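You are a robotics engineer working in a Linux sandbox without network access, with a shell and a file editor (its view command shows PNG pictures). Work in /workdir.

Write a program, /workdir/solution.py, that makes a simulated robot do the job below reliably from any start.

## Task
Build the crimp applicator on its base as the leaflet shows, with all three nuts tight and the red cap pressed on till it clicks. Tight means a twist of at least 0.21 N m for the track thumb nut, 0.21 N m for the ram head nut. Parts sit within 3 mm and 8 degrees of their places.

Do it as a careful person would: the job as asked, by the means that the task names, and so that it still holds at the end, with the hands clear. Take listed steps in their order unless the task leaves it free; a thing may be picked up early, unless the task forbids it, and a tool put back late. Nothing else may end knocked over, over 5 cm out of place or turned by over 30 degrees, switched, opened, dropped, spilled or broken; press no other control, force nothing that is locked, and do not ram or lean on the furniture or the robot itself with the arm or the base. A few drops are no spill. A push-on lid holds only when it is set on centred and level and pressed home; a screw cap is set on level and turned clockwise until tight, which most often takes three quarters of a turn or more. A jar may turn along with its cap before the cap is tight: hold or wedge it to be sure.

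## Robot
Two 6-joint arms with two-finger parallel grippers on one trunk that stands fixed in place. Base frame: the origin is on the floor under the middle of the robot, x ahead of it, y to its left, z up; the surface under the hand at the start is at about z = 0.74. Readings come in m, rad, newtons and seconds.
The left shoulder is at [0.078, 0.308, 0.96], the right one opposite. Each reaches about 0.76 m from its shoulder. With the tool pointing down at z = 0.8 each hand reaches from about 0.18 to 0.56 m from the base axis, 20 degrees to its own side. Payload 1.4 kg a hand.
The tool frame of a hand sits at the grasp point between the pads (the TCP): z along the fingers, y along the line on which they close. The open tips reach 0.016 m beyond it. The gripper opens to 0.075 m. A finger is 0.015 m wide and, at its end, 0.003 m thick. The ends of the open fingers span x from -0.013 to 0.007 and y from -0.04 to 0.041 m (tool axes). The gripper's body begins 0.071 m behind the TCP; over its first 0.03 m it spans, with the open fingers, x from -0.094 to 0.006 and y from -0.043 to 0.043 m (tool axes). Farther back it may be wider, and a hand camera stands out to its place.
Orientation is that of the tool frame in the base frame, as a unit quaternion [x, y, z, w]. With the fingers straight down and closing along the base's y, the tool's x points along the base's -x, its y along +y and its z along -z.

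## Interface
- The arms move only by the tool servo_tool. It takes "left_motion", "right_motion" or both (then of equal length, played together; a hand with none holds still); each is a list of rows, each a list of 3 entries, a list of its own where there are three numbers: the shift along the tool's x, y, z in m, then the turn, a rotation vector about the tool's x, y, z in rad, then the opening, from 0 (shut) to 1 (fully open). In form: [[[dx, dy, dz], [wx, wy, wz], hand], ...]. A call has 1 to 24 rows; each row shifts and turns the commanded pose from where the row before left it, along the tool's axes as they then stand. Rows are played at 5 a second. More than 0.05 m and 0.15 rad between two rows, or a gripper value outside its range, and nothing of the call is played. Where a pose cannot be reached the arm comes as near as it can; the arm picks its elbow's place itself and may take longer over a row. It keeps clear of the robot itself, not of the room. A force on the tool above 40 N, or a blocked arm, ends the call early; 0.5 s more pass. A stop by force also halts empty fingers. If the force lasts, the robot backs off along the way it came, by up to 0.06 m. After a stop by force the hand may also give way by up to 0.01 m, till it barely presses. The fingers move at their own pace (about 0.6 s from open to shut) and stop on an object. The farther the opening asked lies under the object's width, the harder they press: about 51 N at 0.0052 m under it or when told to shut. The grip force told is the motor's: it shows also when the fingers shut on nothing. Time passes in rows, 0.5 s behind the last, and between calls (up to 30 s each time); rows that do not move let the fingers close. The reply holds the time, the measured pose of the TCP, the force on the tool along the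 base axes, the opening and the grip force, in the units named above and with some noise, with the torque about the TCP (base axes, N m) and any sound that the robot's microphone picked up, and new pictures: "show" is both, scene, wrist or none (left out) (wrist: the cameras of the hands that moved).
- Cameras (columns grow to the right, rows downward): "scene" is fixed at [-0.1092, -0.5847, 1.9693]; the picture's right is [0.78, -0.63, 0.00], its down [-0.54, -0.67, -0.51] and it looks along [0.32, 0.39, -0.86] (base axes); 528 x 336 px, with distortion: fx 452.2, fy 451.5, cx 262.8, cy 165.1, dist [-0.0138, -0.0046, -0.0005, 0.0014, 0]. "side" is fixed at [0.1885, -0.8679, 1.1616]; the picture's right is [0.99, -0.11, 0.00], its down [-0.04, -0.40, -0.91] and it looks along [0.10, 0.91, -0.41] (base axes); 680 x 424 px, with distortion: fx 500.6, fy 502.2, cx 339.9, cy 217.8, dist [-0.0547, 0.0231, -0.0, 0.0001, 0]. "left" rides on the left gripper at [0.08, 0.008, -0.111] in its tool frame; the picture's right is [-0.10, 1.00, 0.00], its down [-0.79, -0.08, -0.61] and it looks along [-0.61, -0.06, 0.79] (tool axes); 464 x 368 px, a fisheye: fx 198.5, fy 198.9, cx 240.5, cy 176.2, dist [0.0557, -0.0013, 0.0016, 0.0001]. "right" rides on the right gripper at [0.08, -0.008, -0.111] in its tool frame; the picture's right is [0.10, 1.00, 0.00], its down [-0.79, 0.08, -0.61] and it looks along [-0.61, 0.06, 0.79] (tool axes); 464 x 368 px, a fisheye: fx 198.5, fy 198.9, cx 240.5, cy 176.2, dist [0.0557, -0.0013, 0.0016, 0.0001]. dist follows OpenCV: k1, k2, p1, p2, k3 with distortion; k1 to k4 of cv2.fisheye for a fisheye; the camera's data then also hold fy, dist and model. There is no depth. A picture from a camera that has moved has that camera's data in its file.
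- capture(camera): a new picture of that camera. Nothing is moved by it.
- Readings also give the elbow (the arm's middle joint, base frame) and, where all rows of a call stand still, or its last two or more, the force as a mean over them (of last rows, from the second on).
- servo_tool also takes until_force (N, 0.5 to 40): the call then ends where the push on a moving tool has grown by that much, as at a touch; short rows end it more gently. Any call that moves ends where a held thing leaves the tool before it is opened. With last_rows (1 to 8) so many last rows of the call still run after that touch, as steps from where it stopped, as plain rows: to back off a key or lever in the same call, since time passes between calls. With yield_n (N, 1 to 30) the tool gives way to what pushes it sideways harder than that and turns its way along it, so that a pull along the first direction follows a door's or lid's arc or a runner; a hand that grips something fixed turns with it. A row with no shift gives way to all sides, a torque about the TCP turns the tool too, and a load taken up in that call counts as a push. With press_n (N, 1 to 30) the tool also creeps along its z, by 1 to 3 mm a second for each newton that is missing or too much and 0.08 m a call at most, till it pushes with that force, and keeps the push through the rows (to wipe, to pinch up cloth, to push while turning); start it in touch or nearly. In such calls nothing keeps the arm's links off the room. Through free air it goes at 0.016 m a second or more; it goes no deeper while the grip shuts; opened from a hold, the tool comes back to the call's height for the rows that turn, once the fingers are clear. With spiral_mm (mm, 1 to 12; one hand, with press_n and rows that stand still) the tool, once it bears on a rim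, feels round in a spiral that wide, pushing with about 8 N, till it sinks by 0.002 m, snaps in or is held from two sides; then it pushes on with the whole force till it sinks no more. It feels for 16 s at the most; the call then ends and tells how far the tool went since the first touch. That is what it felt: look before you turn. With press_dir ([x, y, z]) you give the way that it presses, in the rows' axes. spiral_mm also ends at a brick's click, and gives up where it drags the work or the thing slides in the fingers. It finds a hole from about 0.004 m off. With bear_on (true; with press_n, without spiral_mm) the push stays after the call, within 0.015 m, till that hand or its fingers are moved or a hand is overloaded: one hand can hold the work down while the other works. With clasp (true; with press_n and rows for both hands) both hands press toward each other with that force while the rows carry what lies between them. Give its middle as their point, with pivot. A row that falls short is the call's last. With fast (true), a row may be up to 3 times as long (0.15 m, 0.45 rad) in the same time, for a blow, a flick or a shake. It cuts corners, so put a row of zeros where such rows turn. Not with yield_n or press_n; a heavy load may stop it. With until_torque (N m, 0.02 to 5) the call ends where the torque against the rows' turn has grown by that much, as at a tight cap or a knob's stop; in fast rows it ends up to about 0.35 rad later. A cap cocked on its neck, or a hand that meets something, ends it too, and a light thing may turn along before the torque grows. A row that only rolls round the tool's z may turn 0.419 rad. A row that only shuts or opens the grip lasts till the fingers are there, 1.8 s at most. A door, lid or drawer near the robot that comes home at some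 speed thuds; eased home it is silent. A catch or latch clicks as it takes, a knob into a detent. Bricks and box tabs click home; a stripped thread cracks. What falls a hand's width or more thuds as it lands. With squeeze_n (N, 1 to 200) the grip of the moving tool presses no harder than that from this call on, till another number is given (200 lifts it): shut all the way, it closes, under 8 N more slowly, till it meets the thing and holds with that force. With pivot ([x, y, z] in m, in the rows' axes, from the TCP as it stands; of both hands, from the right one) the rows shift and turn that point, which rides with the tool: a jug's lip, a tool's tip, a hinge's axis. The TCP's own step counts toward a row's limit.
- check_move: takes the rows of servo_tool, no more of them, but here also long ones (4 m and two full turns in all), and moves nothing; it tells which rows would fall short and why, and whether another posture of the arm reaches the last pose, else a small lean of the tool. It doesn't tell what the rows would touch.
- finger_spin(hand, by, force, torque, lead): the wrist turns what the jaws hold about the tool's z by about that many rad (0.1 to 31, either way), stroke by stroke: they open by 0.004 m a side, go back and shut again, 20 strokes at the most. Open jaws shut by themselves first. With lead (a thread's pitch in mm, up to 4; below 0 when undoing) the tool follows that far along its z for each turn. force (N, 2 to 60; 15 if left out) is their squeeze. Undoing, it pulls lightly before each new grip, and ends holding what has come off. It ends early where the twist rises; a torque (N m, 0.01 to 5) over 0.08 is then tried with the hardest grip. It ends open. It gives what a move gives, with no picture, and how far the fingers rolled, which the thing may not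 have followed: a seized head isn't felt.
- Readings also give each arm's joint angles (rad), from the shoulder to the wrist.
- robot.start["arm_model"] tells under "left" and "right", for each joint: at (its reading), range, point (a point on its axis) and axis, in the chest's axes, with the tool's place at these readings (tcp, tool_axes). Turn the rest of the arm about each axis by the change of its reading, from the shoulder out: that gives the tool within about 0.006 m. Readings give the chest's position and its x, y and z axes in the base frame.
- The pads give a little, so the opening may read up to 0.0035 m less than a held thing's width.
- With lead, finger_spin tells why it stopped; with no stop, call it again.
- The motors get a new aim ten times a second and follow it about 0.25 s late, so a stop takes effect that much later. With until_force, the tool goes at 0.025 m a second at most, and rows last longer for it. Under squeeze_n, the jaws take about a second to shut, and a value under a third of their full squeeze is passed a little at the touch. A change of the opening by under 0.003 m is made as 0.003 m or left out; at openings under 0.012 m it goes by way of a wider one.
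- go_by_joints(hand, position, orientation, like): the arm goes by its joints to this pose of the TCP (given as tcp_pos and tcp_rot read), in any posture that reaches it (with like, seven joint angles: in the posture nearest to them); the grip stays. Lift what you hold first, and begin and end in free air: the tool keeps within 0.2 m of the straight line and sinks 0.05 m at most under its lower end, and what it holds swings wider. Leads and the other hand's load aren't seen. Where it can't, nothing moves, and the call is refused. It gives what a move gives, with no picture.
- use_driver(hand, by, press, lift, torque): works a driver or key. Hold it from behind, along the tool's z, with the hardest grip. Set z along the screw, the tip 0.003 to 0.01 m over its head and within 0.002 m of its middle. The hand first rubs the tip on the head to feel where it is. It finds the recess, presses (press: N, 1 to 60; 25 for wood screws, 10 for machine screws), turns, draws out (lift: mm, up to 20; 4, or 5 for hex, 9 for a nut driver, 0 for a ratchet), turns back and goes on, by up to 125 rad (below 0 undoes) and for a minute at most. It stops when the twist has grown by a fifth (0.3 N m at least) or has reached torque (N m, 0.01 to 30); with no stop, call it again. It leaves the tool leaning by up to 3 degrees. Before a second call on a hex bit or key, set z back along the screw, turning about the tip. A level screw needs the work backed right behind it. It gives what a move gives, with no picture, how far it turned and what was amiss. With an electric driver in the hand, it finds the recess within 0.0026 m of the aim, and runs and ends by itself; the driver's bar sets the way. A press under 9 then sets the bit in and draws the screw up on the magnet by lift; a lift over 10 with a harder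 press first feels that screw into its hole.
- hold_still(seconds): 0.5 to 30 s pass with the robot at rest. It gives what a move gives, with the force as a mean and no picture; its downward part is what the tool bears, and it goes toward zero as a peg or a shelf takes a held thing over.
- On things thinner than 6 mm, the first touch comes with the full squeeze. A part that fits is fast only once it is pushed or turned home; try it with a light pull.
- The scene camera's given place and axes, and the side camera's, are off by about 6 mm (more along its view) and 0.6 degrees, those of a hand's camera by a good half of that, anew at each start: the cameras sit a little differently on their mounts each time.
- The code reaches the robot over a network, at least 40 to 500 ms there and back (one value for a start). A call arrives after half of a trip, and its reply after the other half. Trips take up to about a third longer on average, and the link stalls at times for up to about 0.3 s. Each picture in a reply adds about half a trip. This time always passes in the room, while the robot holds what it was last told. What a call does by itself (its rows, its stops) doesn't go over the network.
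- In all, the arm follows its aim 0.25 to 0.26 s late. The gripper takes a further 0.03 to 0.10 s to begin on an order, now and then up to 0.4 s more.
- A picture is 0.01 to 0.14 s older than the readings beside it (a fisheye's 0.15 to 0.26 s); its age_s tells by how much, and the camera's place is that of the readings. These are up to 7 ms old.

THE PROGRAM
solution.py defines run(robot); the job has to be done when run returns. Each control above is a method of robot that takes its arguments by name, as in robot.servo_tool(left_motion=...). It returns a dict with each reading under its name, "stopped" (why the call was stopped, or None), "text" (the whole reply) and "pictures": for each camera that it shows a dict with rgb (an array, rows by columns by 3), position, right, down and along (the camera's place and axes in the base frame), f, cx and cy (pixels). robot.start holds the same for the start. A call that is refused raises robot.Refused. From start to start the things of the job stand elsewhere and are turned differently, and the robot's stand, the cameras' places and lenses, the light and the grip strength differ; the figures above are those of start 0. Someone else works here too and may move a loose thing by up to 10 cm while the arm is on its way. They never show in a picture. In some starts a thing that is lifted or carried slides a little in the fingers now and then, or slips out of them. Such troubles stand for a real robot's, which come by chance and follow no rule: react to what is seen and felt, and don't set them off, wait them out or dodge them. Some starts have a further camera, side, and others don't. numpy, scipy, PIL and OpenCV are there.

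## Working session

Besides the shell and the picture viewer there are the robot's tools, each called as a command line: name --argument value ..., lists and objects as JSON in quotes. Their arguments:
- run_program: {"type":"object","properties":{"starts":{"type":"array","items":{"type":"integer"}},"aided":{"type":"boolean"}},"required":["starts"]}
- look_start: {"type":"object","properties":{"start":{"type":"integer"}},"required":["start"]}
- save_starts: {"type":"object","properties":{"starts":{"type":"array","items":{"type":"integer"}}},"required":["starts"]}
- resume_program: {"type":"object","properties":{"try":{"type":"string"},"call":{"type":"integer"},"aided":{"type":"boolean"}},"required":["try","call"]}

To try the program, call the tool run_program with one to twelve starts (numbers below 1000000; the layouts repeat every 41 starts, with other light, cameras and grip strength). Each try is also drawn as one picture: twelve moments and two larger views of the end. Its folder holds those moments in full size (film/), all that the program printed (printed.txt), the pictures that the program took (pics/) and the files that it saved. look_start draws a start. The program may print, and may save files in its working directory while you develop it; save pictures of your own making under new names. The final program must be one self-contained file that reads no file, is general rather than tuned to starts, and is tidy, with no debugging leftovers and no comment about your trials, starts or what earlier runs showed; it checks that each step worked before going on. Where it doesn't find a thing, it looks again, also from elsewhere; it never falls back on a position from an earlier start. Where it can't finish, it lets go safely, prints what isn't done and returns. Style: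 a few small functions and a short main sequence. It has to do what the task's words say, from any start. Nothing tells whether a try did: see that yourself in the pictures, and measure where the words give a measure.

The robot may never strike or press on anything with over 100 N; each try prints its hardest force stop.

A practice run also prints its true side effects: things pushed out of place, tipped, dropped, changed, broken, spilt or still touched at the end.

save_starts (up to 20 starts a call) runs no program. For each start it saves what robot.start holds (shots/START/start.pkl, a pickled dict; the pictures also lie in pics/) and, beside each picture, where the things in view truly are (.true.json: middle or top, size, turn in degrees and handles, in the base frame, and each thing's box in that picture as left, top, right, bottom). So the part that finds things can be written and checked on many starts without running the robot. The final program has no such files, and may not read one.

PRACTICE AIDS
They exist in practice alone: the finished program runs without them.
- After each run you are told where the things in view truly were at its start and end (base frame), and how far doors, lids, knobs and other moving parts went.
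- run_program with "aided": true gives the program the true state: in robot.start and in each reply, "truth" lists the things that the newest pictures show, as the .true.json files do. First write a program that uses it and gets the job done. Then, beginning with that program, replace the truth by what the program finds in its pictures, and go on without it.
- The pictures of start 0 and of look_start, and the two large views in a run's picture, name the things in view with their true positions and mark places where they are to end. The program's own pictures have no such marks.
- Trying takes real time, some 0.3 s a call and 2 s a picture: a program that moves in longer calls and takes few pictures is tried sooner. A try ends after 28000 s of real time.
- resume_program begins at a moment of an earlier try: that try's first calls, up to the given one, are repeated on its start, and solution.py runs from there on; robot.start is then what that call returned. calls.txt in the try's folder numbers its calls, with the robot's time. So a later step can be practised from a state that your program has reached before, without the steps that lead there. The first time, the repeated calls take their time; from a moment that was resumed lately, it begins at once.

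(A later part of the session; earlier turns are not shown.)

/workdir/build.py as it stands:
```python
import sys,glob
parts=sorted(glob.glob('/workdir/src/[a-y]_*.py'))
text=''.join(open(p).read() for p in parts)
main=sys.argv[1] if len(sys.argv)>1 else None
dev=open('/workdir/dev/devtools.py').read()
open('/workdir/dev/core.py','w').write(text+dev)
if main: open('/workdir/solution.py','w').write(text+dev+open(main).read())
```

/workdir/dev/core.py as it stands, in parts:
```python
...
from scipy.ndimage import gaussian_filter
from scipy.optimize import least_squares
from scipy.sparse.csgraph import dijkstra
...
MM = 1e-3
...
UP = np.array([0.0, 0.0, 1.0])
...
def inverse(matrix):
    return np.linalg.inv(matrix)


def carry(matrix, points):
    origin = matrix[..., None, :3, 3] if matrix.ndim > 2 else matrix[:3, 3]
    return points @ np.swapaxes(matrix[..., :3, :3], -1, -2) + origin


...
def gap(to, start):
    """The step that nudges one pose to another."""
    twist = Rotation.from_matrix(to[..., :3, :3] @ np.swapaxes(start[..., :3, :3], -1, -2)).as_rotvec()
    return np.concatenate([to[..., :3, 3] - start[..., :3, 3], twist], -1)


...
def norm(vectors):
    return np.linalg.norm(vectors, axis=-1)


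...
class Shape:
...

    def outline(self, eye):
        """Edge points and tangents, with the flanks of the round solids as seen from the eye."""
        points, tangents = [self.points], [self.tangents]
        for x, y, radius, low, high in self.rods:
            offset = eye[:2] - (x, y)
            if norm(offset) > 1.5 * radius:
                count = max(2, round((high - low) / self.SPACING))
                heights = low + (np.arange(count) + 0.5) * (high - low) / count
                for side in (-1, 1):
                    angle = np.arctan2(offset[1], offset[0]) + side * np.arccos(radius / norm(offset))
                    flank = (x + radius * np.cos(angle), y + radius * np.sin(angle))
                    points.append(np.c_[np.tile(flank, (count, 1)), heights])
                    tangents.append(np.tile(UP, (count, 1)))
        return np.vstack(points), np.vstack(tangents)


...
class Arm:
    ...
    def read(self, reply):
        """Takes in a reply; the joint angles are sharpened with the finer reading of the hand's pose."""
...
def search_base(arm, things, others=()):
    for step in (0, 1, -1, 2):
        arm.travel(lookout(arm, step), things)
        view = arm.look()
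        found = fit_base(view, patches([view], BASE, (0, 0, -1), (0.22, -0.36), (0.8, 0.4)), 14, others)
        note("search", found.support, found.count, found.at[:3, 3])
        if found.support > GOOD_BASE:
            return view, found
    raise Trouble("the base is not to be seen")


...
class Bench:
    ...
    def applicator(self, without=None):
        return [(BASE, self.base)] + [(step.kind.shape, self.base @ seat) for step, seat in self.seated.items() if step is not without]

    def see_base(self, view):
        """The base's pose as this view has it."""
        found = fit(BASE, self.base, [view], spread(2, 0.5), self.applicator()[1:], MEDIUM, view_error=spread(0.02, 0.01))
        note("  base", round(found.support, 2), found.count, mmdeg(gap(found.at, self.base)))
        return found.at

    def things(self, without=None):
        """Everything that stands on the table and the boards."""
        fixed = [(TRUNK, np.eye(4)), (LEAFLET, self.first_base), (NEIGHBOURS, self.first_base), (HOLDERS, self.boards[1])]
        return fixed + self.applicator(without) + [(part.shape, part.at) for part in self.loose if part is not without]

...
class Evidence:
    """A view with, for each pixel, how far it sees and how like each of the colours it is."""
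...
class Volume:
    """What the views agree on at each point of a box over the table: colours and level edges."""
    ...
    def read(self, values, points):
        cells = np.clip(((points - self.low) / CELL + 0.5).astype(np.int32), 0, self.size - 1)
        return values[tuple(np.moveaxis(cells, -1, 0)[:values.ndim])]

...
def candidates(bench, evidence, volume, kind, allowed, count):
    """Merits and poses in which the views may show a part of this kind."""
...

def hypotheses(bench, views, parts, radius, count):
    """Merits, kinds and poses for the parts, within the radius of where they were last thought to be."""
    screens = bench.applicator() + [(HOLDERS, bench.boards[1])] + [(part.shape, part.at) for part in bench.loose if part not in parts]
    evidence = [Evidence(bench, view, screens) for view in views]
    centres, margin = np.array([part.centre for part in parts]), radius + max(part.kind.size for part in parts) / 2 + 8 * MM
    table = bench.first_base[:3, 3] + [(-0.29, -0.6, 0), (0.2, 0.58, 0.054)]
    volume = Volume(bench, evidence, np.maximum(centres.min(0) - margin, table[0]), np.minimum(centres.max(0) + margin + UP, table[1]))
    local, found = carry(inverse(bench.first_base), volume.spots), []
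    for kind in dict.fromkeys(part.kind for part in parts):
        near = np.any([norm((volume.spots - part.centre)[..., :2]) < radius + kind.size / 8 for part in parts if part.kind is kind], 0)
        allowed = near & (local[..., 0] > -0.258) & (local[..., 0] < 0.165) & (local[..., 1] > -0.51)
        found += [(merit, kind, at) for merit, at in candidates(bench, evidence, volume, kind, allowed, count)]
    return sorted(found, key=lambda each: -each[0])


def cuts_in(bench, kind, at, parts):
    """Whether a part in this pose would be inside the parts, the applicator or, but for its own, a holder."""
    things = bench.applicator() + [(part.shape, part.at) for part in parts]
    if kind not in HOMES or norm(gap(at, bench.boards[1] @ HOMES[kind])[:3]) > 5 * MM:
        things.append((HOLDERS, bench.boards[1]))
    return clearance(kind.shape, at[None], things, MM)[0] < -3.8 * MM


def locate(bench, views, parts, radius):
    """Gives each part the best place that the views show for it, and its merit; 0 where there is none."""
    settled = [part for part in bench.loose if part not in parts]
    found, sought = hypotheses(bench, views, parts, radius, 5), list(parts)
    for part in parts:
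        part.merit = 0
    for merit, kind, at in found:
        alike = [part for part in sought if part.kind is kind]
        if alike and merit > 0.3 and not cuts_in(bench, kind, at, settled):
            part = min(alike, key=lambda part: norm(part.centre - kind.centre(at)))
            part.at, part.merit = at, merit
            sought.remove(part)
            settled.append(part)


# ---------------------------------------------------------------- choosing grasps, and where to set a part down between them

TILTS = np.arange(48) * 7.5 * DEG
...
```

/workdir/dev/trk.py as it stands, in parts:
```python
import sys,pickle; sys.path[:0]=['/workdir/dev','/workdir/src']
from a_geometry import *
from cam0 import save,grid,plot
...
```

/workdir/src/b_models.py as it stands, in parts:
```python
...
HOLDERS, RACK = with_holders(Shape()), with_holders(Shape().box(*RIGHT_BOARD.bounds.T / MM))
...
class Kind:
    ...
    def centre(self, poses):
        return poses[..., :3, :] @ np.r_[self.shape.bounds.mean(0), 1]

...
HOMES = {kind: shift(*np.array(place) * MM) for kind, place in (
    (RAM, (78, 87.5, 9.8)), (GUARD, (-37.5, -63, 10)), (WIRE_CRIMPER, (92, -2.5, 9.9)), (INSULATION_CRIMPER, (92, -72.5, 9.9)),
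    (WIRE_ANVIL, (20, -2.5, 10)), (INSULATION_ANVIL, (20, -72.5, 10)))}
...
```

```bash
cd /workdir; cat src/j_looking.py src/l_handling.py src/m_mounting.py src/n_screwing.py
```

```text
# ---------------------------------------------------------------- taking a closer look

@lru_cache(None)
def lookouts(sign):
    """Many poses of the hand over the table, from which to choose where to look from."""
    low, high = (0.2, -0.62, 0.79, -2.6, -1.4, -0.4), (0.64, 0.62, 1.0, 2.6, 0.4, 0.4)
    x, y, z, yaw, pitch, roll = np.random.default_rng(0).uniform(low, high, (200000, 6)).T
    hands = shift(x, y, z) @ turn("z", yaw) @ turn("y", pitch) @ turn("x", roll) @ FINGERS_DOWN
    hands = hands[joint_room(backward(sign, hands)) > 0.1]
    rooms = [clearance(hand_with_camera(75), batch, [(TABLE, shift(z=TABLE_Z)), (TRUNK, np.eye(4))], 0.03)
             for batch in np.array_split(hands, 40)]
    return hands[np.concatenate(rooms) >= 0.03]


def vantage(arm, bench, target, eyes=(), without=None, size=15 * MM):
    """A posture from which the camera sees the target from near by, and from another side than the given eyes."""
    hands, other = lookouts(arm.sign), bench.other(arm)
    wrists, other_wrist = (poses[..., 1, :] @ inverse(WRIST_TO_TCP)[:, 3] for poses in (hands, other.hand))
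    rays = target - hands[:, :3] @ arm.mount[:, 3]
    ahead = np.sum(unit(rays) * (hands[:, :3, :3] @ arm.mount[:3, 2]), 1)
    costs = norm(rays) / 0.03 + 3 * (1 - ahead) + 3 * norm(hands[:, :3, 3] - arm.hand[:3, 3])
    costs += 0.3 * (3 - np.sum(hands[:, :3, :3] * arm.hand[:3, :3], (1, 2))) + 8 * np.maximum(unit(rays)[:, 2] + 0.5, 0)
    for eye in eyes:
        costs += 6 * np.cos(angle_between(rays, target - eye)) ** 2
    order = np.flatnonzero((ahead > 0.6) & (arm.sign * (other_wrist - wrists) > 0.12))
    order = order[np.argsort(costs[order])]
    points = target + size * np.array([(0, 0, 0), (0.8, 0, 0.5), (-0.8, 0, 0.5), (0, 0.8, 0.5), (0, -0.8, 0.5)])
    obstacles, screens = bench.obstacles(arm), placed_planes(bench.things(without) + other.body()[:1])
    found = []
    for batch in np.split(order[:6000], range(150, min(len(order), 6000), 150)):
        batch = batch[arm.would_see(hands[batch], points).all(1)]
        for things in (obstacles[-3:], obstacles[:-3]):
            batch = batch[clearance(hand_with_camera(75), hands[batch], things, 18 * MM) >= 18 * MM]
        found += [(costs[i] + 10 * hidden(target - rays[i], points, screens).mean(), i) for i in batch]
        if len(found) > 60 or (found and len(batch) and min(found)[0] <= costs[batch[-1]]):
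            break
    for _, i in sorted(found):
        if joint_room(arm.joints_for(hands[i])) > 0.02:
            return arm.joints_for(hands[i])
    raise Trouble(f"the {arm.side} camera can't get a view")


def look_at(arm, bench, target, eyes=(), without=None, size=15 * MM):
    arm.travel(vantage(arm, bench, target, eyes, without, size), bench.obstacles(arm), OPENING)
    return arm.look()


def survey_postures(arm, bench, things, count, seed):
    """Postures high over this arm's half of the table, from which the camera sees all of it several times."""
    xs, ys = np.meshgrid(np.arange(-0.24, 0.16, 0.03), np.arange(-0.03, 0.46, 0.03))
    points = carry(bench.first_base, np.c_[xs.ravel(), -arm.sign * ys.ravel(), np.full(xs.size, 0.012)])
    hands = lookouts(arm.sign)
    cameras = hands @ arm.mount
    keep = (cameras[:, 2, 2] < -0.7) & (cameras[:, 2, 3] < TABLE_Z + 0.27) & (arm.sign * hands[:, 1, 3] < 0.03)
    keep[keep] = carry(hands[keep], hand_with_camera(75).vertices)[..., 2].min(1) > TABLE_Z + 0.135
    hands = np.random.default_rng(seed).permutation(hands[keep])[:500]
    hands = hands[(clearance(hand_with_camera(75), hands, things, 0.02) >= 0.02) & (joint_room(arm.joints_for(hands)) > 0.03)]
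    rays = points - (hands @ arm.mount)[:, None, :3, 3]
    shown = np.vstack([arm.would_see(batch, points) for batch in np.array_split(hands, 8)])
    worth, unseen, chosen = shown * np.minimum((0.2 / norm(rays)) ** 3, 0.6), np.ones(len(points)), []
    for _ in range(count):
        chosen.append((worth @ unseen ** 2).argmax())
        unseen *= 1 - worth[chosen[-1]]
        worth = worth * np.minimum(norm(rays[:, 0] - rays[chosen[-1], 0]) / 0.1, 1)[:, None]
    note("unseen", np.sort(unseen)[[len(unseen) // 2, -20, -1]])
    return shortest_tour(arm.joints, list(arm.joints_for(hands[chosen])))


def look_round(bench, arm, count=7, seed=0):
    """Pictures of this arm's half of the table."""
    park(bench.other(arm), bench.obstacles(bench.other(arm)))
    things, views = bench.obstacles(arm), []
    for joints in survey_postures(arm, bench, things, count, seed):
        arm.travel(joints, things + [(CLUTTER, bench.first_base)] * bool(views), OPENING)
        views.append(arm.look())
    return views


# ---------------------------------------------------------------- taking parts and setting them down

STAND_OFF = 32 * MM


def fit_held(arm, view, others):
    """Measures where the held part is in the hand; it may have slid or swung between the pads."""
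    part, axes = arm.load, np.kron(np.eye(2), arm.hand[:3, :3])
    swing = 1 if norm(np.ptp(part.shape.bounds, axis=0)) < 0.065 else 3
    prior = axes @ np.diag(spread((1.5, 0.4, 0.6), (0.7, swing, 0.7 * swing)) ** -2.0) @ axes.T
    found = fit(part.shape, arm.hand @ part.in_hand, [view], prior, others, view_error=spread(0.15, 0.05))
    note("  part", round(found.support, 2), found.count, mmdeg(gap(inverse(arm.hand) @ found.at, part.in_hand)))
    part.in_hand = inverse(arm.hand) @ found.at
    return found


def take(bench, part, move):
    """From the stand-off over the part: shuts the fingers on it and lifts it clear."""
    arm, goal = move.arm, part.at @ move.hold
    arm.glide(goal @ shift(z=-0.022), grip=(move.width + TAKING_SLACK) / OPENING, rest=1)
    arm.glide(goal, pace=5 * MM)
    arm.open_to(0, rest=1)
    note("  shut", mmdeg(gap(arm.hand, goal)), "width %.1f of %.1f" % (arm.width / MM, move.width / MM))
    if not -3.5 * MM < arm.width - move.width < 1.5 * MM:
        arm.open_to(move.width + TAKING_SLACK, rest=1)
        back_off(arm)
        raise Trouble(f"the fingers missed the {part.kind.name}")
    part.in_hand = inverse(move.hold)
    bench.loose.remove(part)
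    arm.load = part
    view = arm.look()
    fit_held(arm, view, bench.things())
    show(view, part.shape, arm.hand @ part.in_hand)
    start = arm.hand
    arm.glide(raised(start, (part.kind.lift + 6) * MM), pace=8 * MM, free=False, rest=1)
    note("  lifted", mmdeg(gap(arm.hand, start)), arm.force)


def back_off(arm):
    arm.glide(arm.hand @ shift(z=-STAND_OFF), pace=8 * MM, free=False, rest=1)


def let_go(arm, slack):
    arm.send([arm.joints + arm.droop] * 2, [arm.grip, (arm.width + 1 * MM + slack) / OPENING], rest=0)
    arm.read(arm.reply)
    arm.load = None
    back_off(arm)


def set_down(bench, arm, at):
    part = arm.load
    arm.travel(arm.joints_for(raised(at, 20 * MM) @ inverse(part.in_hand)), bench.obstacles(arm))
    view = arm.look()
    fit_held(arm, view, [])
    show(view, part.shape, arm.hand @ part.in_hand)
    goal = at @ inverse(part.in_hand)
    arm.glide(goal, pace=4 * MM, free=False, rest=0)
    arm.bear(arm.joints_for(goal), -2.0 * UP)
    note("  set down", mmdeg(gap(arm.hand, goal)), arm.force)
    part.at = pose(gap(arm.hand, goal)[:3] * [1, 1, 0]) @ at
    let_go(arm, TAKING_SLACK)
    bench.loose.append(part)


# ---------------------------------------------------------------- setting a held part on its pins or in its slot

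CATCH, SCATTER = 1.2 * MM, 0.8 * MM
WIND_UP = FRICTION * np.array([-2.5, -2.5, -0.5, 1, 1, 0])[:, None]


class Mounting:
    """A held part on its way into its place. Heights are those of its underside over the table, in mm."""

    def __init__(self, bench, arm, step, spin):
        self.bench, self.arm, self.step, self.spin, self.part = bench, arm, step, spin, arm.load
        self.base = bench.base

    def hand_for(self, height, offset=(0, 0, 0)):
        over = shift(offset[0], offset[1], (height - self.step.place[2]) * MM) @ self.step.seat @ turn("z", offset[2])
        return self.base @ over @ self.spin @ inverse(self.part.in_hand)

    @property
    def pose(self):
        return inverse(self.base @ self.step.seat) @ self.arm.hand @ self.part.in_hand @ inverse(self.spin)

    @property
    def height(self):
        return self.pose[2, 3] / MM + self.step.place[2]

    @property
    def offset(self):
        return np.r_[self.pose[:2, 3], heading(self.pose)]

    def measure(self):
        """Finds the base and the held part in one picture, so that the arm's own errors drop out."""
        arm, view = self.arm, self.arm.look()
        self.base = self.bench.see_base(view)
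        held = fit_held(arm, view, [(BASE, self.base)])
        show(view, self.part.shape, arm.hand @ self.part.in_hand, [(BASE, self.base)])

    def peck(self, offset, force=4.0):
        """Brings every joint to its angle from the same side, then lowers the part by the shoulder alone."""
        arm, goal = self.arm, self.hand_for(self.step.entry, offset)
        joints = arm.joints_for(goal)
        joints = arm.joints_for(goal @ inverse(arm.hand_at(joints, 1.0)) @ arm.hand_at(joints))
        aim = arm.aim_for(joints)
        lower = aim + SHOULDER * (FRICTION[1] + np.array([-0.5, 0, 0.4])[:, None] * DEG)
        press = lower[-1] + arm.strain(joints, -force * UP)
        if not arm.send([*(aim - 0.7 * DEG * SHOULDER + WIND_UP), *lower, press], rest=1):
            raise Trouble("the part met something hard")
        arm.pass_through(joints - DEG)
        arm.read(arm.reply)

    def settle_depth(self, height):
        """The part has come to rest at a known height: that tells how far along the camera's ray it truly is."""
        arm, part = self.arm, self.part
        ray = unit(carry(part.in_hand, part.shape.bounds.mean(0)) - arm.mount[:3, 3])
        error = np.clip((height - self.height) * MM, -3 * MM, 3 * MM)
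        part.in_hand = pose(ray * error / min(arm.hand[2, :3] @ ray, -0.6)) @ part.in_hand

    def enter(self):
        """Pecks where the hole is likeliest to be, given the pecks that failed, till the part sinks in."""
        span = 0 if self.part.kind.is_round else self.step.span * MM
        rng = np.random.default_rng(0)
        holes = rng.normal(size=(700, 3)) * [0.8 * MM, 0.8 * MM, 0.6 * DEG * (span > 0)] * rng.choice([1, 1, 2.5], (700, 1))

        def chance(aims, blur):
            apart = aims[..., None, :] - holes
            miss = np.hypot(np.abs(apart[..., 0]) + np.abs(apart[..., 2]) * span, apart[..., 1])
            return 0.9 / (1 + np.exp(np.minimum((miss - CATCH) / blur, 50)))

        belief, drift, aim = np.ones(len(holes)), np.zeros(3), np.zeros(3)
        for count in range(1, 9):
            self.peck(aim - drift)
            note("  peck aim", aim / (MM, MM, DEG), "got", self.offset / (MM, MM, DEG), "h %.1f" % (self.height - self.step.entry), "F", self.arm.force)
            if self.height < self.step.entry - 3.5 or self.height > self.step.entry + 6:
                return self.height < self.step.entry and norm(self.offset[:2]) < 6 * MM
            miss = self.offset - aim
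            drift += miss * (0.8 if norm(miss[:2]) > 3 * MM else 1 / (count + 1))
            if count == 1:
                self.settle_depth(self.step.entry)
            belief *= 1 - chance(self.offset, 0.25 * MM)
            aim = holes[(chance(holes, 0.6 * SCATTER) @ belief).argmax()]
        return False

    def lower(self, force=4.0):
        """Takes the part down to its seat, shaking it past what it catches on."""
        arm, seat, offset = self.arm, self.step.place[2], self.offset
        for attempt in range(4):
            path = arm.straight(self.hand_for(self.height, offset), self.hand_for(seat, offset), 4 * MM)
            arm.follow(path, free=False, rest=0) if attempt == 0 else None
            arm.bear(path[-1], -force * (1 + 0.5 * attempt) * UP, shake=attempt)
            note("  lower", self.offset / (MM, MM, DEG), "h %.1f" % (self.height - seat), "F", arm.force, arm.sounds)
            if self.height < seat + 2.5:
                return True
        return False

    def insert(self):
        arm, entry = self.arm, self.step.entry
        arm.travel(arm.joints_for(self.hand_for(entry + HOVER)), self.bench.obstacles(arm))
        for attempt in range(3):
            if attempt:
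                arm.glide(self.hand_for(entry + HOVER), pace=5 * MM)
            self.measure()
            if self.enter():
                return
        raise Trouble(f"the {self.part.kind.name} does not go in")


# ---------------------------------------------------------------- screwing a nut down

TIGHT = 0.36
STROKE_SLACK = 12 * MM


def widest_stroke(bench, step):
    """The arm, the grasp and the two ends of the widest turn that the hand can give the seated nut."""
    kind, at, things = step.kind, bench.base @ step.seat, bench.things(step)
    own, best = grasps(kind)[2], (np.inf,)
    for arm in bench.arms:
        costs = hold_costs(arm, kind, at, bench.floor(), things, STROKE_SLACK, 20 * MM, np.arange(len(own)) // len(TILTS) == 1)
        for grasp in np.flatnonzero(np.isfinite(costs).any(1)):
            for first, count in itertools.product(range(len(ROUND)), range(2, 18)):
                cost = 40 / (count - 1) + costs[grasp, (first + np.arange(count)) % len(ROUND)].max() / 3
                if cost < best[0]:
                    best = cost, arm, grasps(kind)[0][grasp], first * 15 * DEG, (first + count - 1) * 15 * DEG
    if len(best) == 1:
        raise Trouble(f"no hand can turn the {kind.name}")
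    return best[1:]


def screw(bench, step):
    """Turns the nut down stroke by stroke till it twice withstands the twist for tight."""
    arm, hold, low, high = widest_stroke(bench, step)
    note("screw", arm.side, low / DEG, high / DEG, "tilt", np.arccos(-hold[2, 2]) / DEG)
    park(bench.other(arm), bench.obstacles(bench.other(arm)))
    wide = grasps(step.kind)[1][0] + STROKE_SLACK
    arm.travel(arm.joints_for(bench.base @ step.seat @ turn("z", high) @ hold @ shift(z=-0.032)), bench.obstacles(arm), wide)
    view = arm.look()
    seat = bench.see_base(view) @ step.seat
    show(view, step.kind.shape, seat)

    def arc(start, end, pace, force=0.0):
        path = arm.joints_for(seat @ turn("z", np.linspace(start, end, int(abs(end - start) / pace) + 2)) @ hold)
        return path[1:] + arm.droop + FRICTION * np.sign(np.diff(path, axis=0)) + [arm.strain(q, -force * UP) for q in path[1:]]

    def angle():
        middle = (low + high) / 2
        return middle + heading(inverse(seat @ turn("z", middle)) @ arm.hand @ inverse(hold))

    arm.glide(seat @ turn("z", high) @ hold, pace=6 * MM)
    turned, stops, now = 0.0, 0, high
    while stops < 3 and turned < 10 * 2 * np.pi:
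        back = arc(now, high, 0.4)
        arm.send([backward(arm.sign, arm.aim), *back, back[-1], back[-1]], [wide / OPENING] * (len(back) + 2) + [0], 0, fast=True)
        arm.read(arm.reply)
        width = arm.width
        if abs(arm.width - (wide - STROKE_SLACK)) > 4 * MM:
            raise Trouble(f"the {step.kind.name} is not between the fingers")
        if stops:
            done = arm.send(arc(high, max(low, high - 1.2), 0.06, 2), rest=0, until_torque=TIGHT)
        else:
            done = arm.send(arc(high, low, 0.4, 2), rest=0, fast=True, until_torque=0.18)
        arm.read(arm.reply)
        now = angle()
        turned += high - now
        stops = stops + 1 if not done and "torque" in arm.stop else 0
        p = inverse(seat) @ arm.hand @ inverse(hold)
        note("   stroke %.0f total %.2f" % ((high - now) / DEG, turned / 2 / np.pi), stops, p[:3, 3] / MM, "w %.1f" % (width / MM), arm.force, arm.twist, arm.sounds)
    arm.open_to(wide)
    arm.glide(arm.hand @ shift(z=-0.032), pace=8 * MM, free=False)
    show(arm.look(), step.kind.shape, seat)
    if stops < 3:
        raise Trouble(f"the {step.kind.name} does not come tight")
```

```bash
cd /workdir; cat dev/devtools.py dev/common4.py dev/x8.py dev/x9.py dev/sv.py dev/t19.py
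```

```text
import pickle, time, os, sys
np.set_printoptions(precision=2, suppress=True, linewidth=220)
T0 = time.time()
NOTE_FILE = [None]


def note(*words, **kw):
    if NOTE_FILE[0] is None:
        NOTE_FILE[0] = open("log.txt", "w") if "runs" in os.getcwd() else sys.stdout
    print("%4d" % (time.time() - T0), *words, file=NOTE_FILE[0], flush=True, **kw)


def save(name, rgb):
    cv2.imwrite(name, np.ascontiguousarray(np.clip(rgb, 0, 255).astype(np.uint8)[..., ::-1]))


def tiles(ims, c):
    ims = list(ims)
    while len(ims) % c:
        ims.append(ims[0] * 0)
    return np.vstack([np.hstack(ims[i:i + c]) for i in range(0, len(ims), c)])


def closeup(view, centre, half, things=(), n=400, gamma=0.75, others=()):
    d = unit(np.asarray(centre) - view.eye)
    u = unit(np.cross(d, UP if abs(d[2]) < 0.98 else (1, 0, 0))); v = np.cross(d, u)
    g = np.linspace(-half, half, n)
    m = view.project(centre + g[None, :, None] * u + g[:, None, None] * v).astype(np.float32)
    im = cv2.remap(view.image, m, None, cv2.INTER_CUBIC)
    im = (255 * (np.clip(im, 0, 255) / 255) ** gamma).astype(np.uint8)
    for k, (shape, at) in enumerate(things):
        P = carry(at, view.visible(shape, at, [t for j, t in enumerate(things) if j != k] + list(others))[0]) - view.eye
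        P = P[P @ d > 0.01]
        P = P / (P @ d)[:, None] * norm(centre - view.eye)
        for q in (np.c_[P @ u, P @ v] + half) / (2 * half) * (n - 1):
            if np.abs(q).max() < 2000:
                cv2.circle(im, (int(q[0] * 16), int(q[1] * 16)), 13, ((0, 255, 0), (255, 0, 255), (0, 255, 255))[k % 3], -1, cv2.LINE_AA, 4)
    return im


class Counted:
    def __init__(self, robot, first=0):
        self.robot, self.calls, self.start, self.Refused, self.pics = robot, first, robot.start, robot.Refused, None

    def __getattr__(self, name):
        if name.startswith("__"):
        def call(**kw):
            self.calls += 1
            return getattr(self.robot, name)(**kw)
        return call


def checkpoint(name, bench):
    robot = bench.arms[0].robot
    state = dict(calls=robot.calls, pics=getattr(robot, "pics", None) or {s: robot.start["pictures"][s] for s in ("left", "right")}, arms=[{k: v for k, v in a.__dict__.items() if k not in ("robot", "reply", "load", "sight")} for a in bench.arms],
                 base=bench.base, first_base=bench.first_base, boards=bench.boards, loose=[(p.kind.name, p.at) for p in bench.loose],
                 seated={STEPS.index(s): at for s, at in bench.seated.items()})
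    pickle.dump(state, open(f"cp_{name}.pkl", "wb"))
    note("CHECKPOINT", name, robot.calls)


def restore(robot, path):
    state = pickle.load(open(path, "rb")) if isinstance(path, str) else path
    robot = Counted(robot, state["calls"])
    robot.pics = state.get("pics") or {s: pickle.load(open("/workdir/shots/37/start.pkl", "rb"))["pictures"][s] for s in ("left", "right")}
    arms = []
    for d in state["arms"]:
        a = Arm.__new__(Arm); a.__dict__.update(d, robot=robot, load=None, reply=robot.start); arms.append(a)
        a.sight = View(state["pics"][a.side] if "pics" in state else pickle.load(open("/workdir/shots/37/start.pkl", "rb"))["pictures"][a.side], a.told_mount)
    bench = Bench(arms, state["first_base"])
    kinds = {s.kind.name: s.kind for s in STEPS}
    bench.base, bench.boards = state["base"], state["boards"]
    bench.loose = [Part(kinds[n], at) for n, at in state["loose"]]
    bench.seated = {STEPS[i]: STEPS[i].seat for i, at in state["seated"].items()}
    return bench


def mmdeg(step):
    return np.r_[step[:3] / MM, step[3:] / DEG]


IMS = []


def show(view, shape, at, more=(), half=None):
    half = half or max(0.03, 0.6 * norm(np.ptp(shape.bounds, axis=0)))
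    IMS.append(closeup(view, carry(at, shape.bounds.mean(0)), half, [(shape, at), *more], 240))
    if "runs" in os.getcwd():
        save("sheet%d.png" % ((len(IMS) - 1) // 24), tiles(IMS[(len(IMS) - 1) // 24 * 24:], 6))


def record(arm, reply):
    if "runs" in os.getcwd() and hasattr(arm.robot, "calls"):
        picture = dict(reply["pictures"][arm.side])
        picture["rgb"] = cv2.imencode(".png", picture["rgb"])[1]
        with open("views.pkl", "ab") as f:
            pickle.dump(dict(call=arm.robot.calls, side=arm.side, picture=picture, at=arm.hand @ arm.mount, hand=arm.hand, width=arm.width, truth=reply.get("truth"),
                             load=arm.load and (arm.load.kind.name, arm.load.in_hand)), f)


def recorded(run):
    out = []
    with open(f"/workdir/runs/{run}/views.pkl", "rb") as f:
        while True:
            try:
                d = pickle.load(f)
            except EOFError:
                return out
            d["picture"]["rgb"] = cv2.imdecode(d["picture"]["rgb"], 1)
            out.append(d)


def as_view(d):
    return View(d["picture"], d["at"], [(hand_shape(round(d["width"] / MM)), d["hand"])])
def examine(bench, part, move):
    arm = move.arm
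    park(bench.other(arm), bench.obstacles(bench.other(arm)))
    arm.anchor()
    hover = part.at @ move.hold @ shift(z=-STAND_OFF)
    if arm.width < 0.06:
        arm.open_to(OPENING, rest=1)
    views = [look_at(arm, bench, part.centre, [(hover @ arm.mount)[:3, 3]], part)]
    arm.travel(arm.joints_for(hover), bench.obstacles(arm), max(move.width + 14 * MM, 0.04))
    views.append(arm.look())
    others = bench.things(part)
    rng = np.random.default_rng(0)
    doubt = spread(4, 4)
    found = max((fit(part.shape, part.at, views, doubt, others, WIDE, nudged(part.at, rng.normal(0, 1, 6) * doubt * (i > 0))) for i in range(8)), key=lambda f: f.support)
    note("  fit", found.support, found.count, mmdeg(gap(found.at, part.at)))
    part.at = found.at
    for v in views:
        show(v, part.shape, part.at)


def do_step(bench, i):
    step = STEPS[i]
    part = [p for p in bench.loose if p.kind is step.kind][0]
    while True:
        move = plan(bench, part, step)
        examine(bench, part, move)
        take(bench, part, move)
        if move.stopover is None:
            break
        set_down(bench, move.arm, move.stopover)
    job = Mounting(bench, move.arm, step, move.spin)
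    job.insert()
    return job


def finish(job):
    arm, step, bench = job.arm, job.step, job.bench
    let_go(arm, LEAVING_SLACK)
    bench.seated[step] = step.seat
    show(arm.look(), step.kind.shape, job.base @ step.seat)
    checkpoint(str(STEPS.index(step)), bench)


def run(robot):
    bench = restore(robot, "/workdir/runs/031_start37/cp_2.pkl")
    for i in (13, 14, 15, 16, 17, 18, 19):
        try:
            job = do_step(bench, i)
            if i != 19:
                job.lower()
            finish(job)
            if i == 19:
                screw(bench, STEPS[i])
        except Trouble as e:
            note("TROUBLE", e)
            if any(a.load for a in bench.arms):
                break


def run(robot):
    robot = Counted(robot)
    arms = [Arm(robot, "left"), Arm(robot, "right")]
    bench = Bench(arms, calibrate(arms))
    checkpoint("start", bench)
    pickle.dump(robot.start["truth"], open("truth.pkl", "wb"))
    for arm in arms:
        look_round(bench, arm)
    checkpoint("surveyed", bench)
from core import *
RUNS={int(r.split('start')[1]):r for r in sorted(os.listdir('/workdir/runs')) if r[:3] in ('033','034','035','036') and os.path.exists(f'/workdir/runs/{r}/cp_surveyed.pkl')}
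def load(s):
    run=RUNS[s]
    st=pickle.load(open(f'/workdir/runs/{run}/cp_start.pkl','rb'))
    bench=restore(type('R',(),dict(start={},Refused=None))(),st)
    V=[d for d in recorded(run) if d['call']>st['calls']]
    return bench,V
def truth_of(s,bench,V):
    T={}
    alls=[pickle.load(open(f'/workdir/runs/{RUNS[s]}/truth.pkl','rb'))]+[d['truth'] for d in V]
    return alls
if __name__=='__main__':
    bench,V=load(int(sys.argv[1]))
    side=sys.argv[2]
    save('/workdir/v/a.png',tiles([d['picture']['rgb'] for d in V if d['side']==side],4))
    for t in truth_of(int(sys.argv[1]),bench,V)[3]: print(t)
from t18 import *
from multiprocessing import Pool
cv2.setNumThreads(1)
LEFT=(BUSH,LEVER,SPACER,CAP,TRACK,GUIDE,WASHER,THUMB_NUT)
def one(s):
    b,views,truth=prep(s)
    t=time.time()
    b.loose=[Part(st.kind,b.boards[st.kind not in LEFT]@HOMES.get(st.kind,shift(z=-0.1))) for st in STEPS]
    for p in b.loose:
        if p.kind in (RAM,WIRE_ANVIL,INSULATION_ANVIL): p.at=b.boards[1]@shift(z=-0.1)
    tall=[p for p in b.loose if p.kind in (GUARD,WIRE_CRIMPER,INSULATION_CRIMPER)]
    locate(b,views,tall,0.02)
    locate(b,views,[p for p in b.loose if p not in tall],0.34)
    out=[]
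    for p in b.loose:
        c=p.centre
        same=[q for q in truth if q[0]==p.kind.name]
        up=np.arccos(np.clip(p.at[2,2],-1,1))/DEG
        if same:
            n,q,tilt,_=min(same,key=lambda q:norm(q[1]-c)); d=norm(q-c)/MM
            if d>6 or p.merit<0.6 or abs(min(up,180-up)-min(tilt,180-tilt))>25: out.append('%s %.2f d%.0f t%.0f/%d'%(p.kind.name,p.merit,d,up,tilt))
        elif p.merit<0.7: out.append('%s %.2f %s t%.0f'%(p.kind.name,p.merit,(carry(inverse(b.base),c)[:2]/MM).round(),up))
    ims=[]
    for p in b.loose:
        if p.kind in (CAP,THUMB_NUT,HEAD_NUT,INSULATION_ANVIL,RAM):
            v=min(views,key=lambda v: norm(v.eye-p.centre)+(len(v.visible(p.shape,p.at,b.things(p))[0])<0.35*len(p.shape.points)))
            ims.append(closeup(v,p.centre,max(0.028,0.5*p.kind.size),[(p.shape,p.at)],120))
    return '%d %.0fs '%(s,time.time()-t)+' | '.join(out),ims
if __name__=='__main__':
    S=list(map(int,sys.argv[1:])) or list(RUNS)
    with Pool(2) as P: R=P.map(one,S,1)
    for r in R: print(r[0])
    save('/workdir/v/a.png',tiles([im for r in R for im in r[1]],12))
```

View /workdir/start0/pics/000_scene.png

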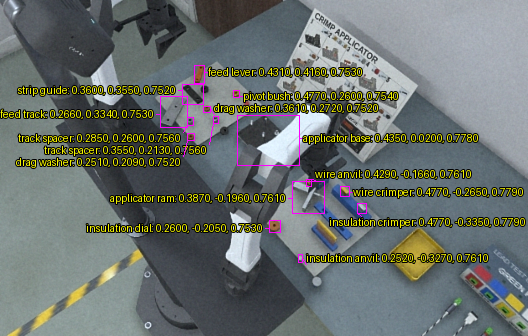

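```bash
cd /workdir; cat dev/t18.py; ls runs | tail -20; cat runs/032_start37/log.txt | cut -c1-200 | head -120
```

```text
from sv import *
KINDS=list(dict.fromkeys(s.kind for s in STEPS))
def prep(s):
    b,V=load(s)
    views=[as_view(d) for d in V]
    b.boards=[find_board([v for v,d in zip(views,V) if d['side']==side],sh,at,[(BASE,b.base)]).at for side,sh,at in zip(('left','right'),(LEFT_BOARD,RACK),b.boards)]
    T=pickle.load(open(f'/workdir/runs/{RUNS[s]}/truth.pkl','rb'))
    tb=T[0]; M=b.base@inverse(shift(*tb['centre'][:2],TABLE_Z)@turn('z',(tb['yaw']+90)*DEG))
    truth=[(t['name'].replace('applicator ',''),carry(M,np.array(t['centre'])),t['tilt'],t['yaw']) for t in T[1:]]
    return b,views,truth
if __name__=='__main__':
  for s in map(int,sys.argv[1:]):
    b,views,truth=prep(s)
    t=time.time()
    ev=[Evidence(b,v) for v in views]; t1=time.time()
    vol=Volume(b,ev,b.base[:3,3]+(-0.28,-0.52,0),b.base[:3,3]+(0.17,0.5,0.054))
    print('times',t1-t,time.time()-t1)
    for k in KINDS:
        t=time.time()
        left=k in (BUSH,LEVER,SPACER,CAP,TRACK,GUIDE,WASHER,THUMB_NUT)
        C=sorted(candidates(b,ev,vol,k,(b.boards[not left][:3,3],0.36)),key=lambda c:-c[0])
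        out=[]
        for m,at in C[:7]:
            c=carry(at,k.shape.bounds.mean(0))
            n,p,tilt,_=min(truth,key=lambda q:norm(q[1]-c))
            d=norm(p-c)/MM
            out.append('%.2f %s t%.0f'%(m,('OK%.0f/%d'%(d,tilt) if n==k.name else '['+n[-9:]+']') if d<14 else str((carry(inverse(b.base),c)[:2]/MM).round().astype(int).tolist()).replace(' ',''),np.arccos(np.clip(at[2,2],-1,1))/DEG))
        print('%-12s %.1fs'%(k.name[-12:],time.time()-t),' | '.join(out))
029_start37
030_start37
031_start37
032_start37
033_start0
033_start1
033_start2
033_start9
034_start11
034_start13
034_start17
034_start23
034_start26
034_start30
034_start33
034_start37
034_start4
034_start7
034_start8
034_start9
  53 plan ram 1.0 [('right', 0, 2, -15.0, [0.51, -0.05, 0.78], [0.0, 0.0, 1.0])]
  65   fit 0.5983854915746702 329 [ 1.36  0.62  2.21 -0.04 -1.45  0.16]
  67   shut [-0.24 -0.61  0.06  0.01 -0.24  0.07] width 27.8 of 28.0
  67   part 0.53 158 [-0.71  0.06  0.01  0.2  -0.03  0.17]
  69   lifted [-0.91  0.94 57.8   0.03  0.3   0.32] [ 0.8  0.1 -5. ]
  70   base 0.54 385 [ 1.65  0.14  2.14 -0.1  -0.13 -0.07]
  70   part 0.54 158 [-0.18  0.08  0.34 -0.09 -0.01  0.08]
  72   peck aim [0. 0. 0.] got [-0.02 -0.02 -0.03] h -14.8 F [ 3.4  1.7 -2. ]
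  76   lower [-0.46 -1.   -0.22] h -1.3 F [-1.6 -2.1  0.8] 
  78 CHECKPOINT 13 363
  79 plan wire crimper 3.1 [('right', 1, 0, -15.0, [0.48, -0.04, 0.8], [0.0, 0.0, 1.0])]
  83   fit 0.5869222792623702 147 [ 2.69 -1.93  2.85 -0.92 -0.5  -0.09]
  84   shut [-2.12 -0.61 -2.18 -0.09  0.58 -0.19] width 25.2 of 26.0
  85   part 0.47 40 [-2.93  0.23 -0.41  0.29  0.27  0.14]
  86   lifted [ 0.21  0.92 58.29  0.04  0.06 -0.  ] [ 0.6  0.4 -1.8]
  88   base 0.47 434 [ 0.52  0.07  1.2   0.08 -0.19 -0.13]
  88   part 0.64 76 [-0.75  0.55 -0.23 -0.49 -0.9   0.31]
  89   peck aim [0. 0. 0.] got [ 0.37 -0.81 -0.02] h -13.2 F [1.1 0.7 0.9]
  93   lower [ 0.65 -0.76 -0.23] h -1.5 F [-2.1  0.   3.4] 
  95 CHECKPOINT 14 382
  95 plan insulation crimper 2.7 [('right', 1, 1, -15.0, [0.45, -0.04, 0.8], [0.0, 0.0, 1.0])]
  99   fit 0.14607076993984305 140 [ 3.9   0.77 -4.85 -1.77 -3.87 -1.62]
 101   shut [-0.28 -1.42  1.19 -0.18 -0.18 -0.2 ] width 25.2 of 26.0
 101   part 0.24 35 [-1.53 -0.03 -0.19  0.12  0.48 -0.18]
 102   lifted [-0.57  0.51 57.96  0.02  0.39  0.04] [ 0.   0.2 -1.6]
 104   base 0.51 482 [ 0.58  0.68  1.06  0.09 -0.22 -0.05]
 104   part 0.52 76 [ 0.03 -0.17 -0.04  0.09  0.23 -0.1 ]
 106   peck aim [0. 0. 0.] got [-2.   -2.2  -0.04] h -8.3 F [ 0.4 -0.4  3.6]
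 109   lower [-0.31 -2.01  0.16] h 32.2 F [-1.4 -0.6 17.4] 
 111   lower [ 0.88 -2.43  0.23] h 32.1 F [-2.5 -0.5 20.1] 
 114   lower [ 0.93 -1.8   0.36] h 31.5 F [-3.  -2.1 19.9] 
 117   lower [ 2.37 -1.93  0.37] h 31.5 F [-5.  -2.1 20.7] 
 120 CHECKPOINT 15 404
 120 plan wire dial 0.8 [('right', 0, 2, -22.5, [0.51, -0.05, 0.84], [0.0, 0.0, 1.0])]
 124   fit 0.5082811960810266 242 [-1.16 -0.4  -0.25  0.98 -0.53  0.21]
 126   shut [ 0.23 -0.03 -0.7   0.29 -0.06 -0.02] width 40.8 of 41.7
 126   part 0.51 95 [-0.08  0.12 -0.65 -0.31 -0.34  0.13]
 127   lifted [-1.11 -0.78 34.25 -0.24  0.21  0.21] [ 0.1  0.6 -0.9]
 129   base 0.5 342 [-0.17  1.44  1.84 -0.07 -0.06  0.17]
 129   part 0.44 95 [ 0.12  0.11 -0.37 -0.07  0.49  0.03]
 131   peck aim [0. 0. 0.] got [ 0.44 -0.25  0.09] h -0.9 F [-1.4 -1.1  4.4]
 133   peck aim [0.34 0.3  0.  ] got [0.23 0.06 0.1 ] h 0.1 F [-1.3 -1.3  4.4]
 134   peck aim [0.18 0.68 0.  ] got [0.31 0.09 0.18] h 0.1 F [ 0.1 -0.6  5.9]
 136   peck aim [-1.04  1.01  0.  ] got [ 1.67  0.86 -0.04] h 0.3 F [1.8 1.2 7.7]
 138   peck aim [-1.34  0.79 -0.  ] got [-3.07 -0.66  0.09] h -12.5 F [4.1 2.3 3.9]
 141   lower [-1.6  -0.96  0.22] h -0.2 F [-3.1 -1.2  4.7] 
 143 CHECKPOINT 16 428
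 144 plan insulation dial 3.9 [('right', 0, 0, 15.0, [0.51, -0.05, 0.85], [0.0, 0.0, 1.0])]
 149   fit 0.4241676899573092 190 [-2.02 -1.45 -0.93 -0.04 -0.32 -0.08]
 150   shut [-0.64 -1.62  0.99  0.04  0.25 -0.35] width 30.4 of 32.8
 151   part 0.35 77 [ 2.25  0.23 -0.51  0.03 -0.53  0.01]
 151   lifted [-0.98 -0.49 34.92 -0.14 -0.12  0.04] [ 0.7  0.5 -1.2]
 154   base 0.37 267 [ 1.72  3.4   1.49  0.93  0.   -0.43]
 154   part 0.46 76 [ 0.38 -0.13 -0.88 -0.14 -0.71 -0.04]
 156   peck aim [0. 0. 0.] got [-0.61 -2.19 -0.12] h -15.8 F [-0.6 -0.1  0.2]
 159   lower [-0.25  0.02 -0.09] h 2.0 F [-1.   0.2  4.6] 
 161 CHECKPOINT 17 447
 162 plan guard 5.3 [('right', 0, 1, 0.0, [0.43, -0.04, 0.76], [0.0, 0.0, 1.0])]
 167   fit 0.5680962079597183 177 [-0.77  0.2   1.92 -0.18  0.17  1.01]
 168   shut [ 1.06 -0.61 -0.04  0.15 -0.14 -0.11] width 4.2 of 5.0
 169   part 0.49 43 [ 0.35  0.08 -0.16  0.18 -0.32 -0.48]
 170   lifted [ 0.4   0.02 41.87 -0.09 -0.24 -0.07] [ 0.2 -0.4 -1. ]
 174   base 0.47 347 [-0.51  1.23 -0.22  0.17  0.11 -0.08]
 174   part 0.47 57 [ 0.23  0.18 -0.1  -0.04  0.1   0.02]
 176   peck aim [0. 0. 0.] got [-1.77 -0.9   0.16] h -12.9 F [ 0.2 -1.2  0.8]
 180   lower [-1.22 -0.78  0.1 ] h -0.7 F [ 0.1 -0.3  4.1] 
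 185 CHECKPOINT 18 468
 185 plan head nut 1.9 [('right', 0, 2, 22.5, [0.51, -0.05, 0.86], [0.0, 0.0, 1.0])]
 195   fit 0.23217966258336037 146 [ 9.    6.53 -3.18 -0.23  0.11  0.01]
 197   shut [-0.08 -1.4   4.28  0.15 -0.14 -0.05] width 26.5 of 27.5
 197   part 0.09 46 [-1.72  0.01 -0.2  -0.01  0.14 -0.01]
 198   lifted [ 2.58 -2.02 34.66 -0.56 -0.7   0.03] [-0.9  0.  -0.7]
 202   base 0.55 246 [2.19 2.31 3.18 0.12 0.03 0.07]
 202   part 0.1 46 [-1.77 -0.04 -0.12 -0.01  0.01 -0.01]
 205   peck aim [0. 0. 0.] got [ 1.19 -2.16 -0.14] h -3.7 F [-3.3 -1.3  4.2]
 208 CHECKPOINT 19 486
```

```bash
cd /workdir; cp -r src /workdir/dev/src_backup1; python - <<'E'
import re
def sub(path, old, new, count=1):
    s=open(path).read()
    assert old in s, (path, old[:60])
    open(path,'w').write(s.replace(old,new,count))
open('/workdir/dev/ed.py','w').write('''def sub(path, old, new, count=1):
    path='/workdir/src/'+path+'.py' if '/' not in path else path
    s=open(path).read()
    assert old in s, (path, old[:80])
    open(path,'w').write(s.replace(old,new,count))
def cut(path, start, end, new):
    path='/workdir/src/'+path+'.py' if '/' not in path else path
    s=open(path).read()
    i=s.index(start); j=len(s) if end is None else s.index(end,i)
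    open(path,'w').write(s[:i]+new+s[j:])
''')
E
cd dev; python - <<'E'
from ed import *
sub('a_geometry','from scipy.optimize import least_squares','from scipy.optimize import least_squares, milp')
sub('a_geometry','''    def outline(self, eye):''','''    def distances(self, points):
        """How far the points are outside the shape; negative inside."""
        return (self.planes[..., :3] @ points.T + self.planes[..., 3:]).max(1).min(0)

    @cached_property
    def filling(self):
        points = np.random.default_rng(0).uniform(*self.bounds, (1500, 3))
        return points[self.distances(points) < 0][:80]

    def outline(self, eye):''')
cut('h_finding','def hypotheses(',None,'''def hypotheses(bench, views, parts, radius, count):
    """Merits, kinds and poses for the parts, within the radius of where they were last thought to be."""
    screens = bench.applicator() + [(HOLDERS, bench.boards[1])] + bench.lying(parts)
    evidence = [Evidence(bench, view, screens) for view in views]
    centres, margin = np.array([part.centre for part in parts]), radius + max(part.kind.size for part in parts) / 2 + 8 * MM
    table = bench.first_base[:3, 3] + [(-0.29, -0.64, 0), (0.2, 0.62, 0.054)]
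    volume = Volume(bench, evidence, np.maximum(centres.min(0) - margin, table[0]), np.minimum(centres.max(0) + margin + UP, table[1]))
    local, found = carry(inverse(bench.first_base), volume.spots), []
    for kind in dict.fromkeys(part.kind for part in parts):
        near = np.any([norm((volume.spots - part.centre)[..., :2]) < radius + kind.size / 8 for part in parts if part.kind is kind], 0)
        allowed = near & (local[..., 0] > -0.258) & (local[..., 0] < 0.165) & (local[..., 1] > -0.53)
        for merit, at in candidates(bench, evidence, volume, kind, allowed, count):
            at_home = kind in HOMES and norm(gap(at, bench.boards[1] @ HOMES[kind])[:3]) < 5 * MM
            if merit > 0.25 and not any(clash((kind.shape, at), thing) for thing in screens if thing[0] is not HOLDERS or not at_home):
                found.append((merit, kind, at))
    return sorted(found, key=lambda each: -each[0])


def clash(first, second):
    """Whether much of one thing would be inside the other, or just under it."""
    for (shape, at), (other, other_at) in ((first, second), (second, first)):
        points = carry(at, shape.filling)
        depths = [other.distances(carry(inverse(other_at), points + lift * UP)) for lift in (0, 7 * MM)]
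        if np.mean(np.minimum(*depths) < -0.5 * MM) > 0.25:
            return True
    return False


def locate(bench, views, parts, radius):
    """Gives the parts the places that together explain the views best, and their merits; 0 where there is none."""
    found = hypotheses(bench, views, parts, radius, 5)
    for part in parts:
        part.merit = 0
    if not found:
        return
    merits, kinds, poses = zip(*found)
    rows = [[each is kind for each in kinds] for kind in set(kinds)]
    limits = [sum(part.kind is kind for part in parts) for kind in set(kinds)]
    for i, j in itertools.combinations(range(len(found)), 2):
        near = norm(kinds[i].centre(poses[i]) - kinds[j].centre(poses[j])) < (kinds[i].size + kinds[j].size) / 2
        if near and clash((kinds[i].shape, poses[i]), (kinds[j].shape, poses[j])):
            rows.append(np.isin(np.arange(len(found)), (i, j)))
            limits.append(1)
    worths = np.array(merits) ** 2 * [kind.size ** 0.5 for kind in kinds]
    chosen = milp(-worths, integrality=np.ones(len(found)), bounds=(0, 1), constraints=(np.array(rows, float), 0, limits)).x > 0.5
    for merit, kind, at in itertools.compress(found, chosen):
        part = min((part for part in parts if part.kind is kind and not part.merit), key=lambda part: norm(part.centre - kind.centre(at)))
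        part.at, part.merit = at, merit
''')
sub('g_bench','''    def see_base(''','''    def lying(self, without=()):
        """The loose parts whose places are known."""
        return [(part.shape, part.at) for part in self.loose if part.merit and part not in without]

    def see_base(''')
sub('g_bench',"[(part.shape, part.at) for part in self.loose if part is not without]","self.lying([without])")
sub('f_calibrate',"(0.8, 0.4)), 14, others)","(0.8, 0.4)), 22, others)")
E
cd ..; python build.py; cd dev; time python t19.py
```

```text
0 37s 
1 38s insulation anvil 0.58 d1 t10/0 | head nut 0.63 [-127. -352.] t17
2 37s track spacer 0.69 d4 t10/90 | ram 0.48 d3 t45/45 | insulation crimper 0.51 d2 t0/0
11 36s insulation crimper 0.57 d2 t0/0
13 37s insulation anvil 0.59 d5 t12/0 | feed track 0.54 d21 t0/0 | ram 0.58 d1 t86/86 | insulation crimper 0.51 d1 t0/0 | guard 0.64 [ -88. -346.] t0 | head nut 0.53 [-182. -337.] t17
17 34s 
23 36s 
26 35s insulation anvil 0.54 d2 t12/0 | insulation crimper 0.55 d1 t0/0 | head nut 0.50 [ -65. -423.] t82
30 29s feed lever 0.46 d5 t6/32 | track spacer 0.85 d1 t14/90 | insulation crimper 0.49 d1 t0/0 | guard 0.61 [ -87. -346.] t0
33 33s thumb nut 0.63 [-77. 304.] t0
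37 27s head nut 0.57 [-209. -410.] t8
4 32s insulation anvil 0.58 d2 t8/0 | thumb nut 0.69 [-199.  386.] t4 | insulation crimper 0.53 d1 t0/0 | head nut 0.65 [-121. -318.] t19
7 33s thumb nut 0.69 [ -2. 156.] t0
8 33s insulation anvil 0.67 d5 t26/0
9 20s insulation anvil 0.42 d134 t20/0
real	4m27.933s
user	8m38.583s
sys	0m7.659s
```

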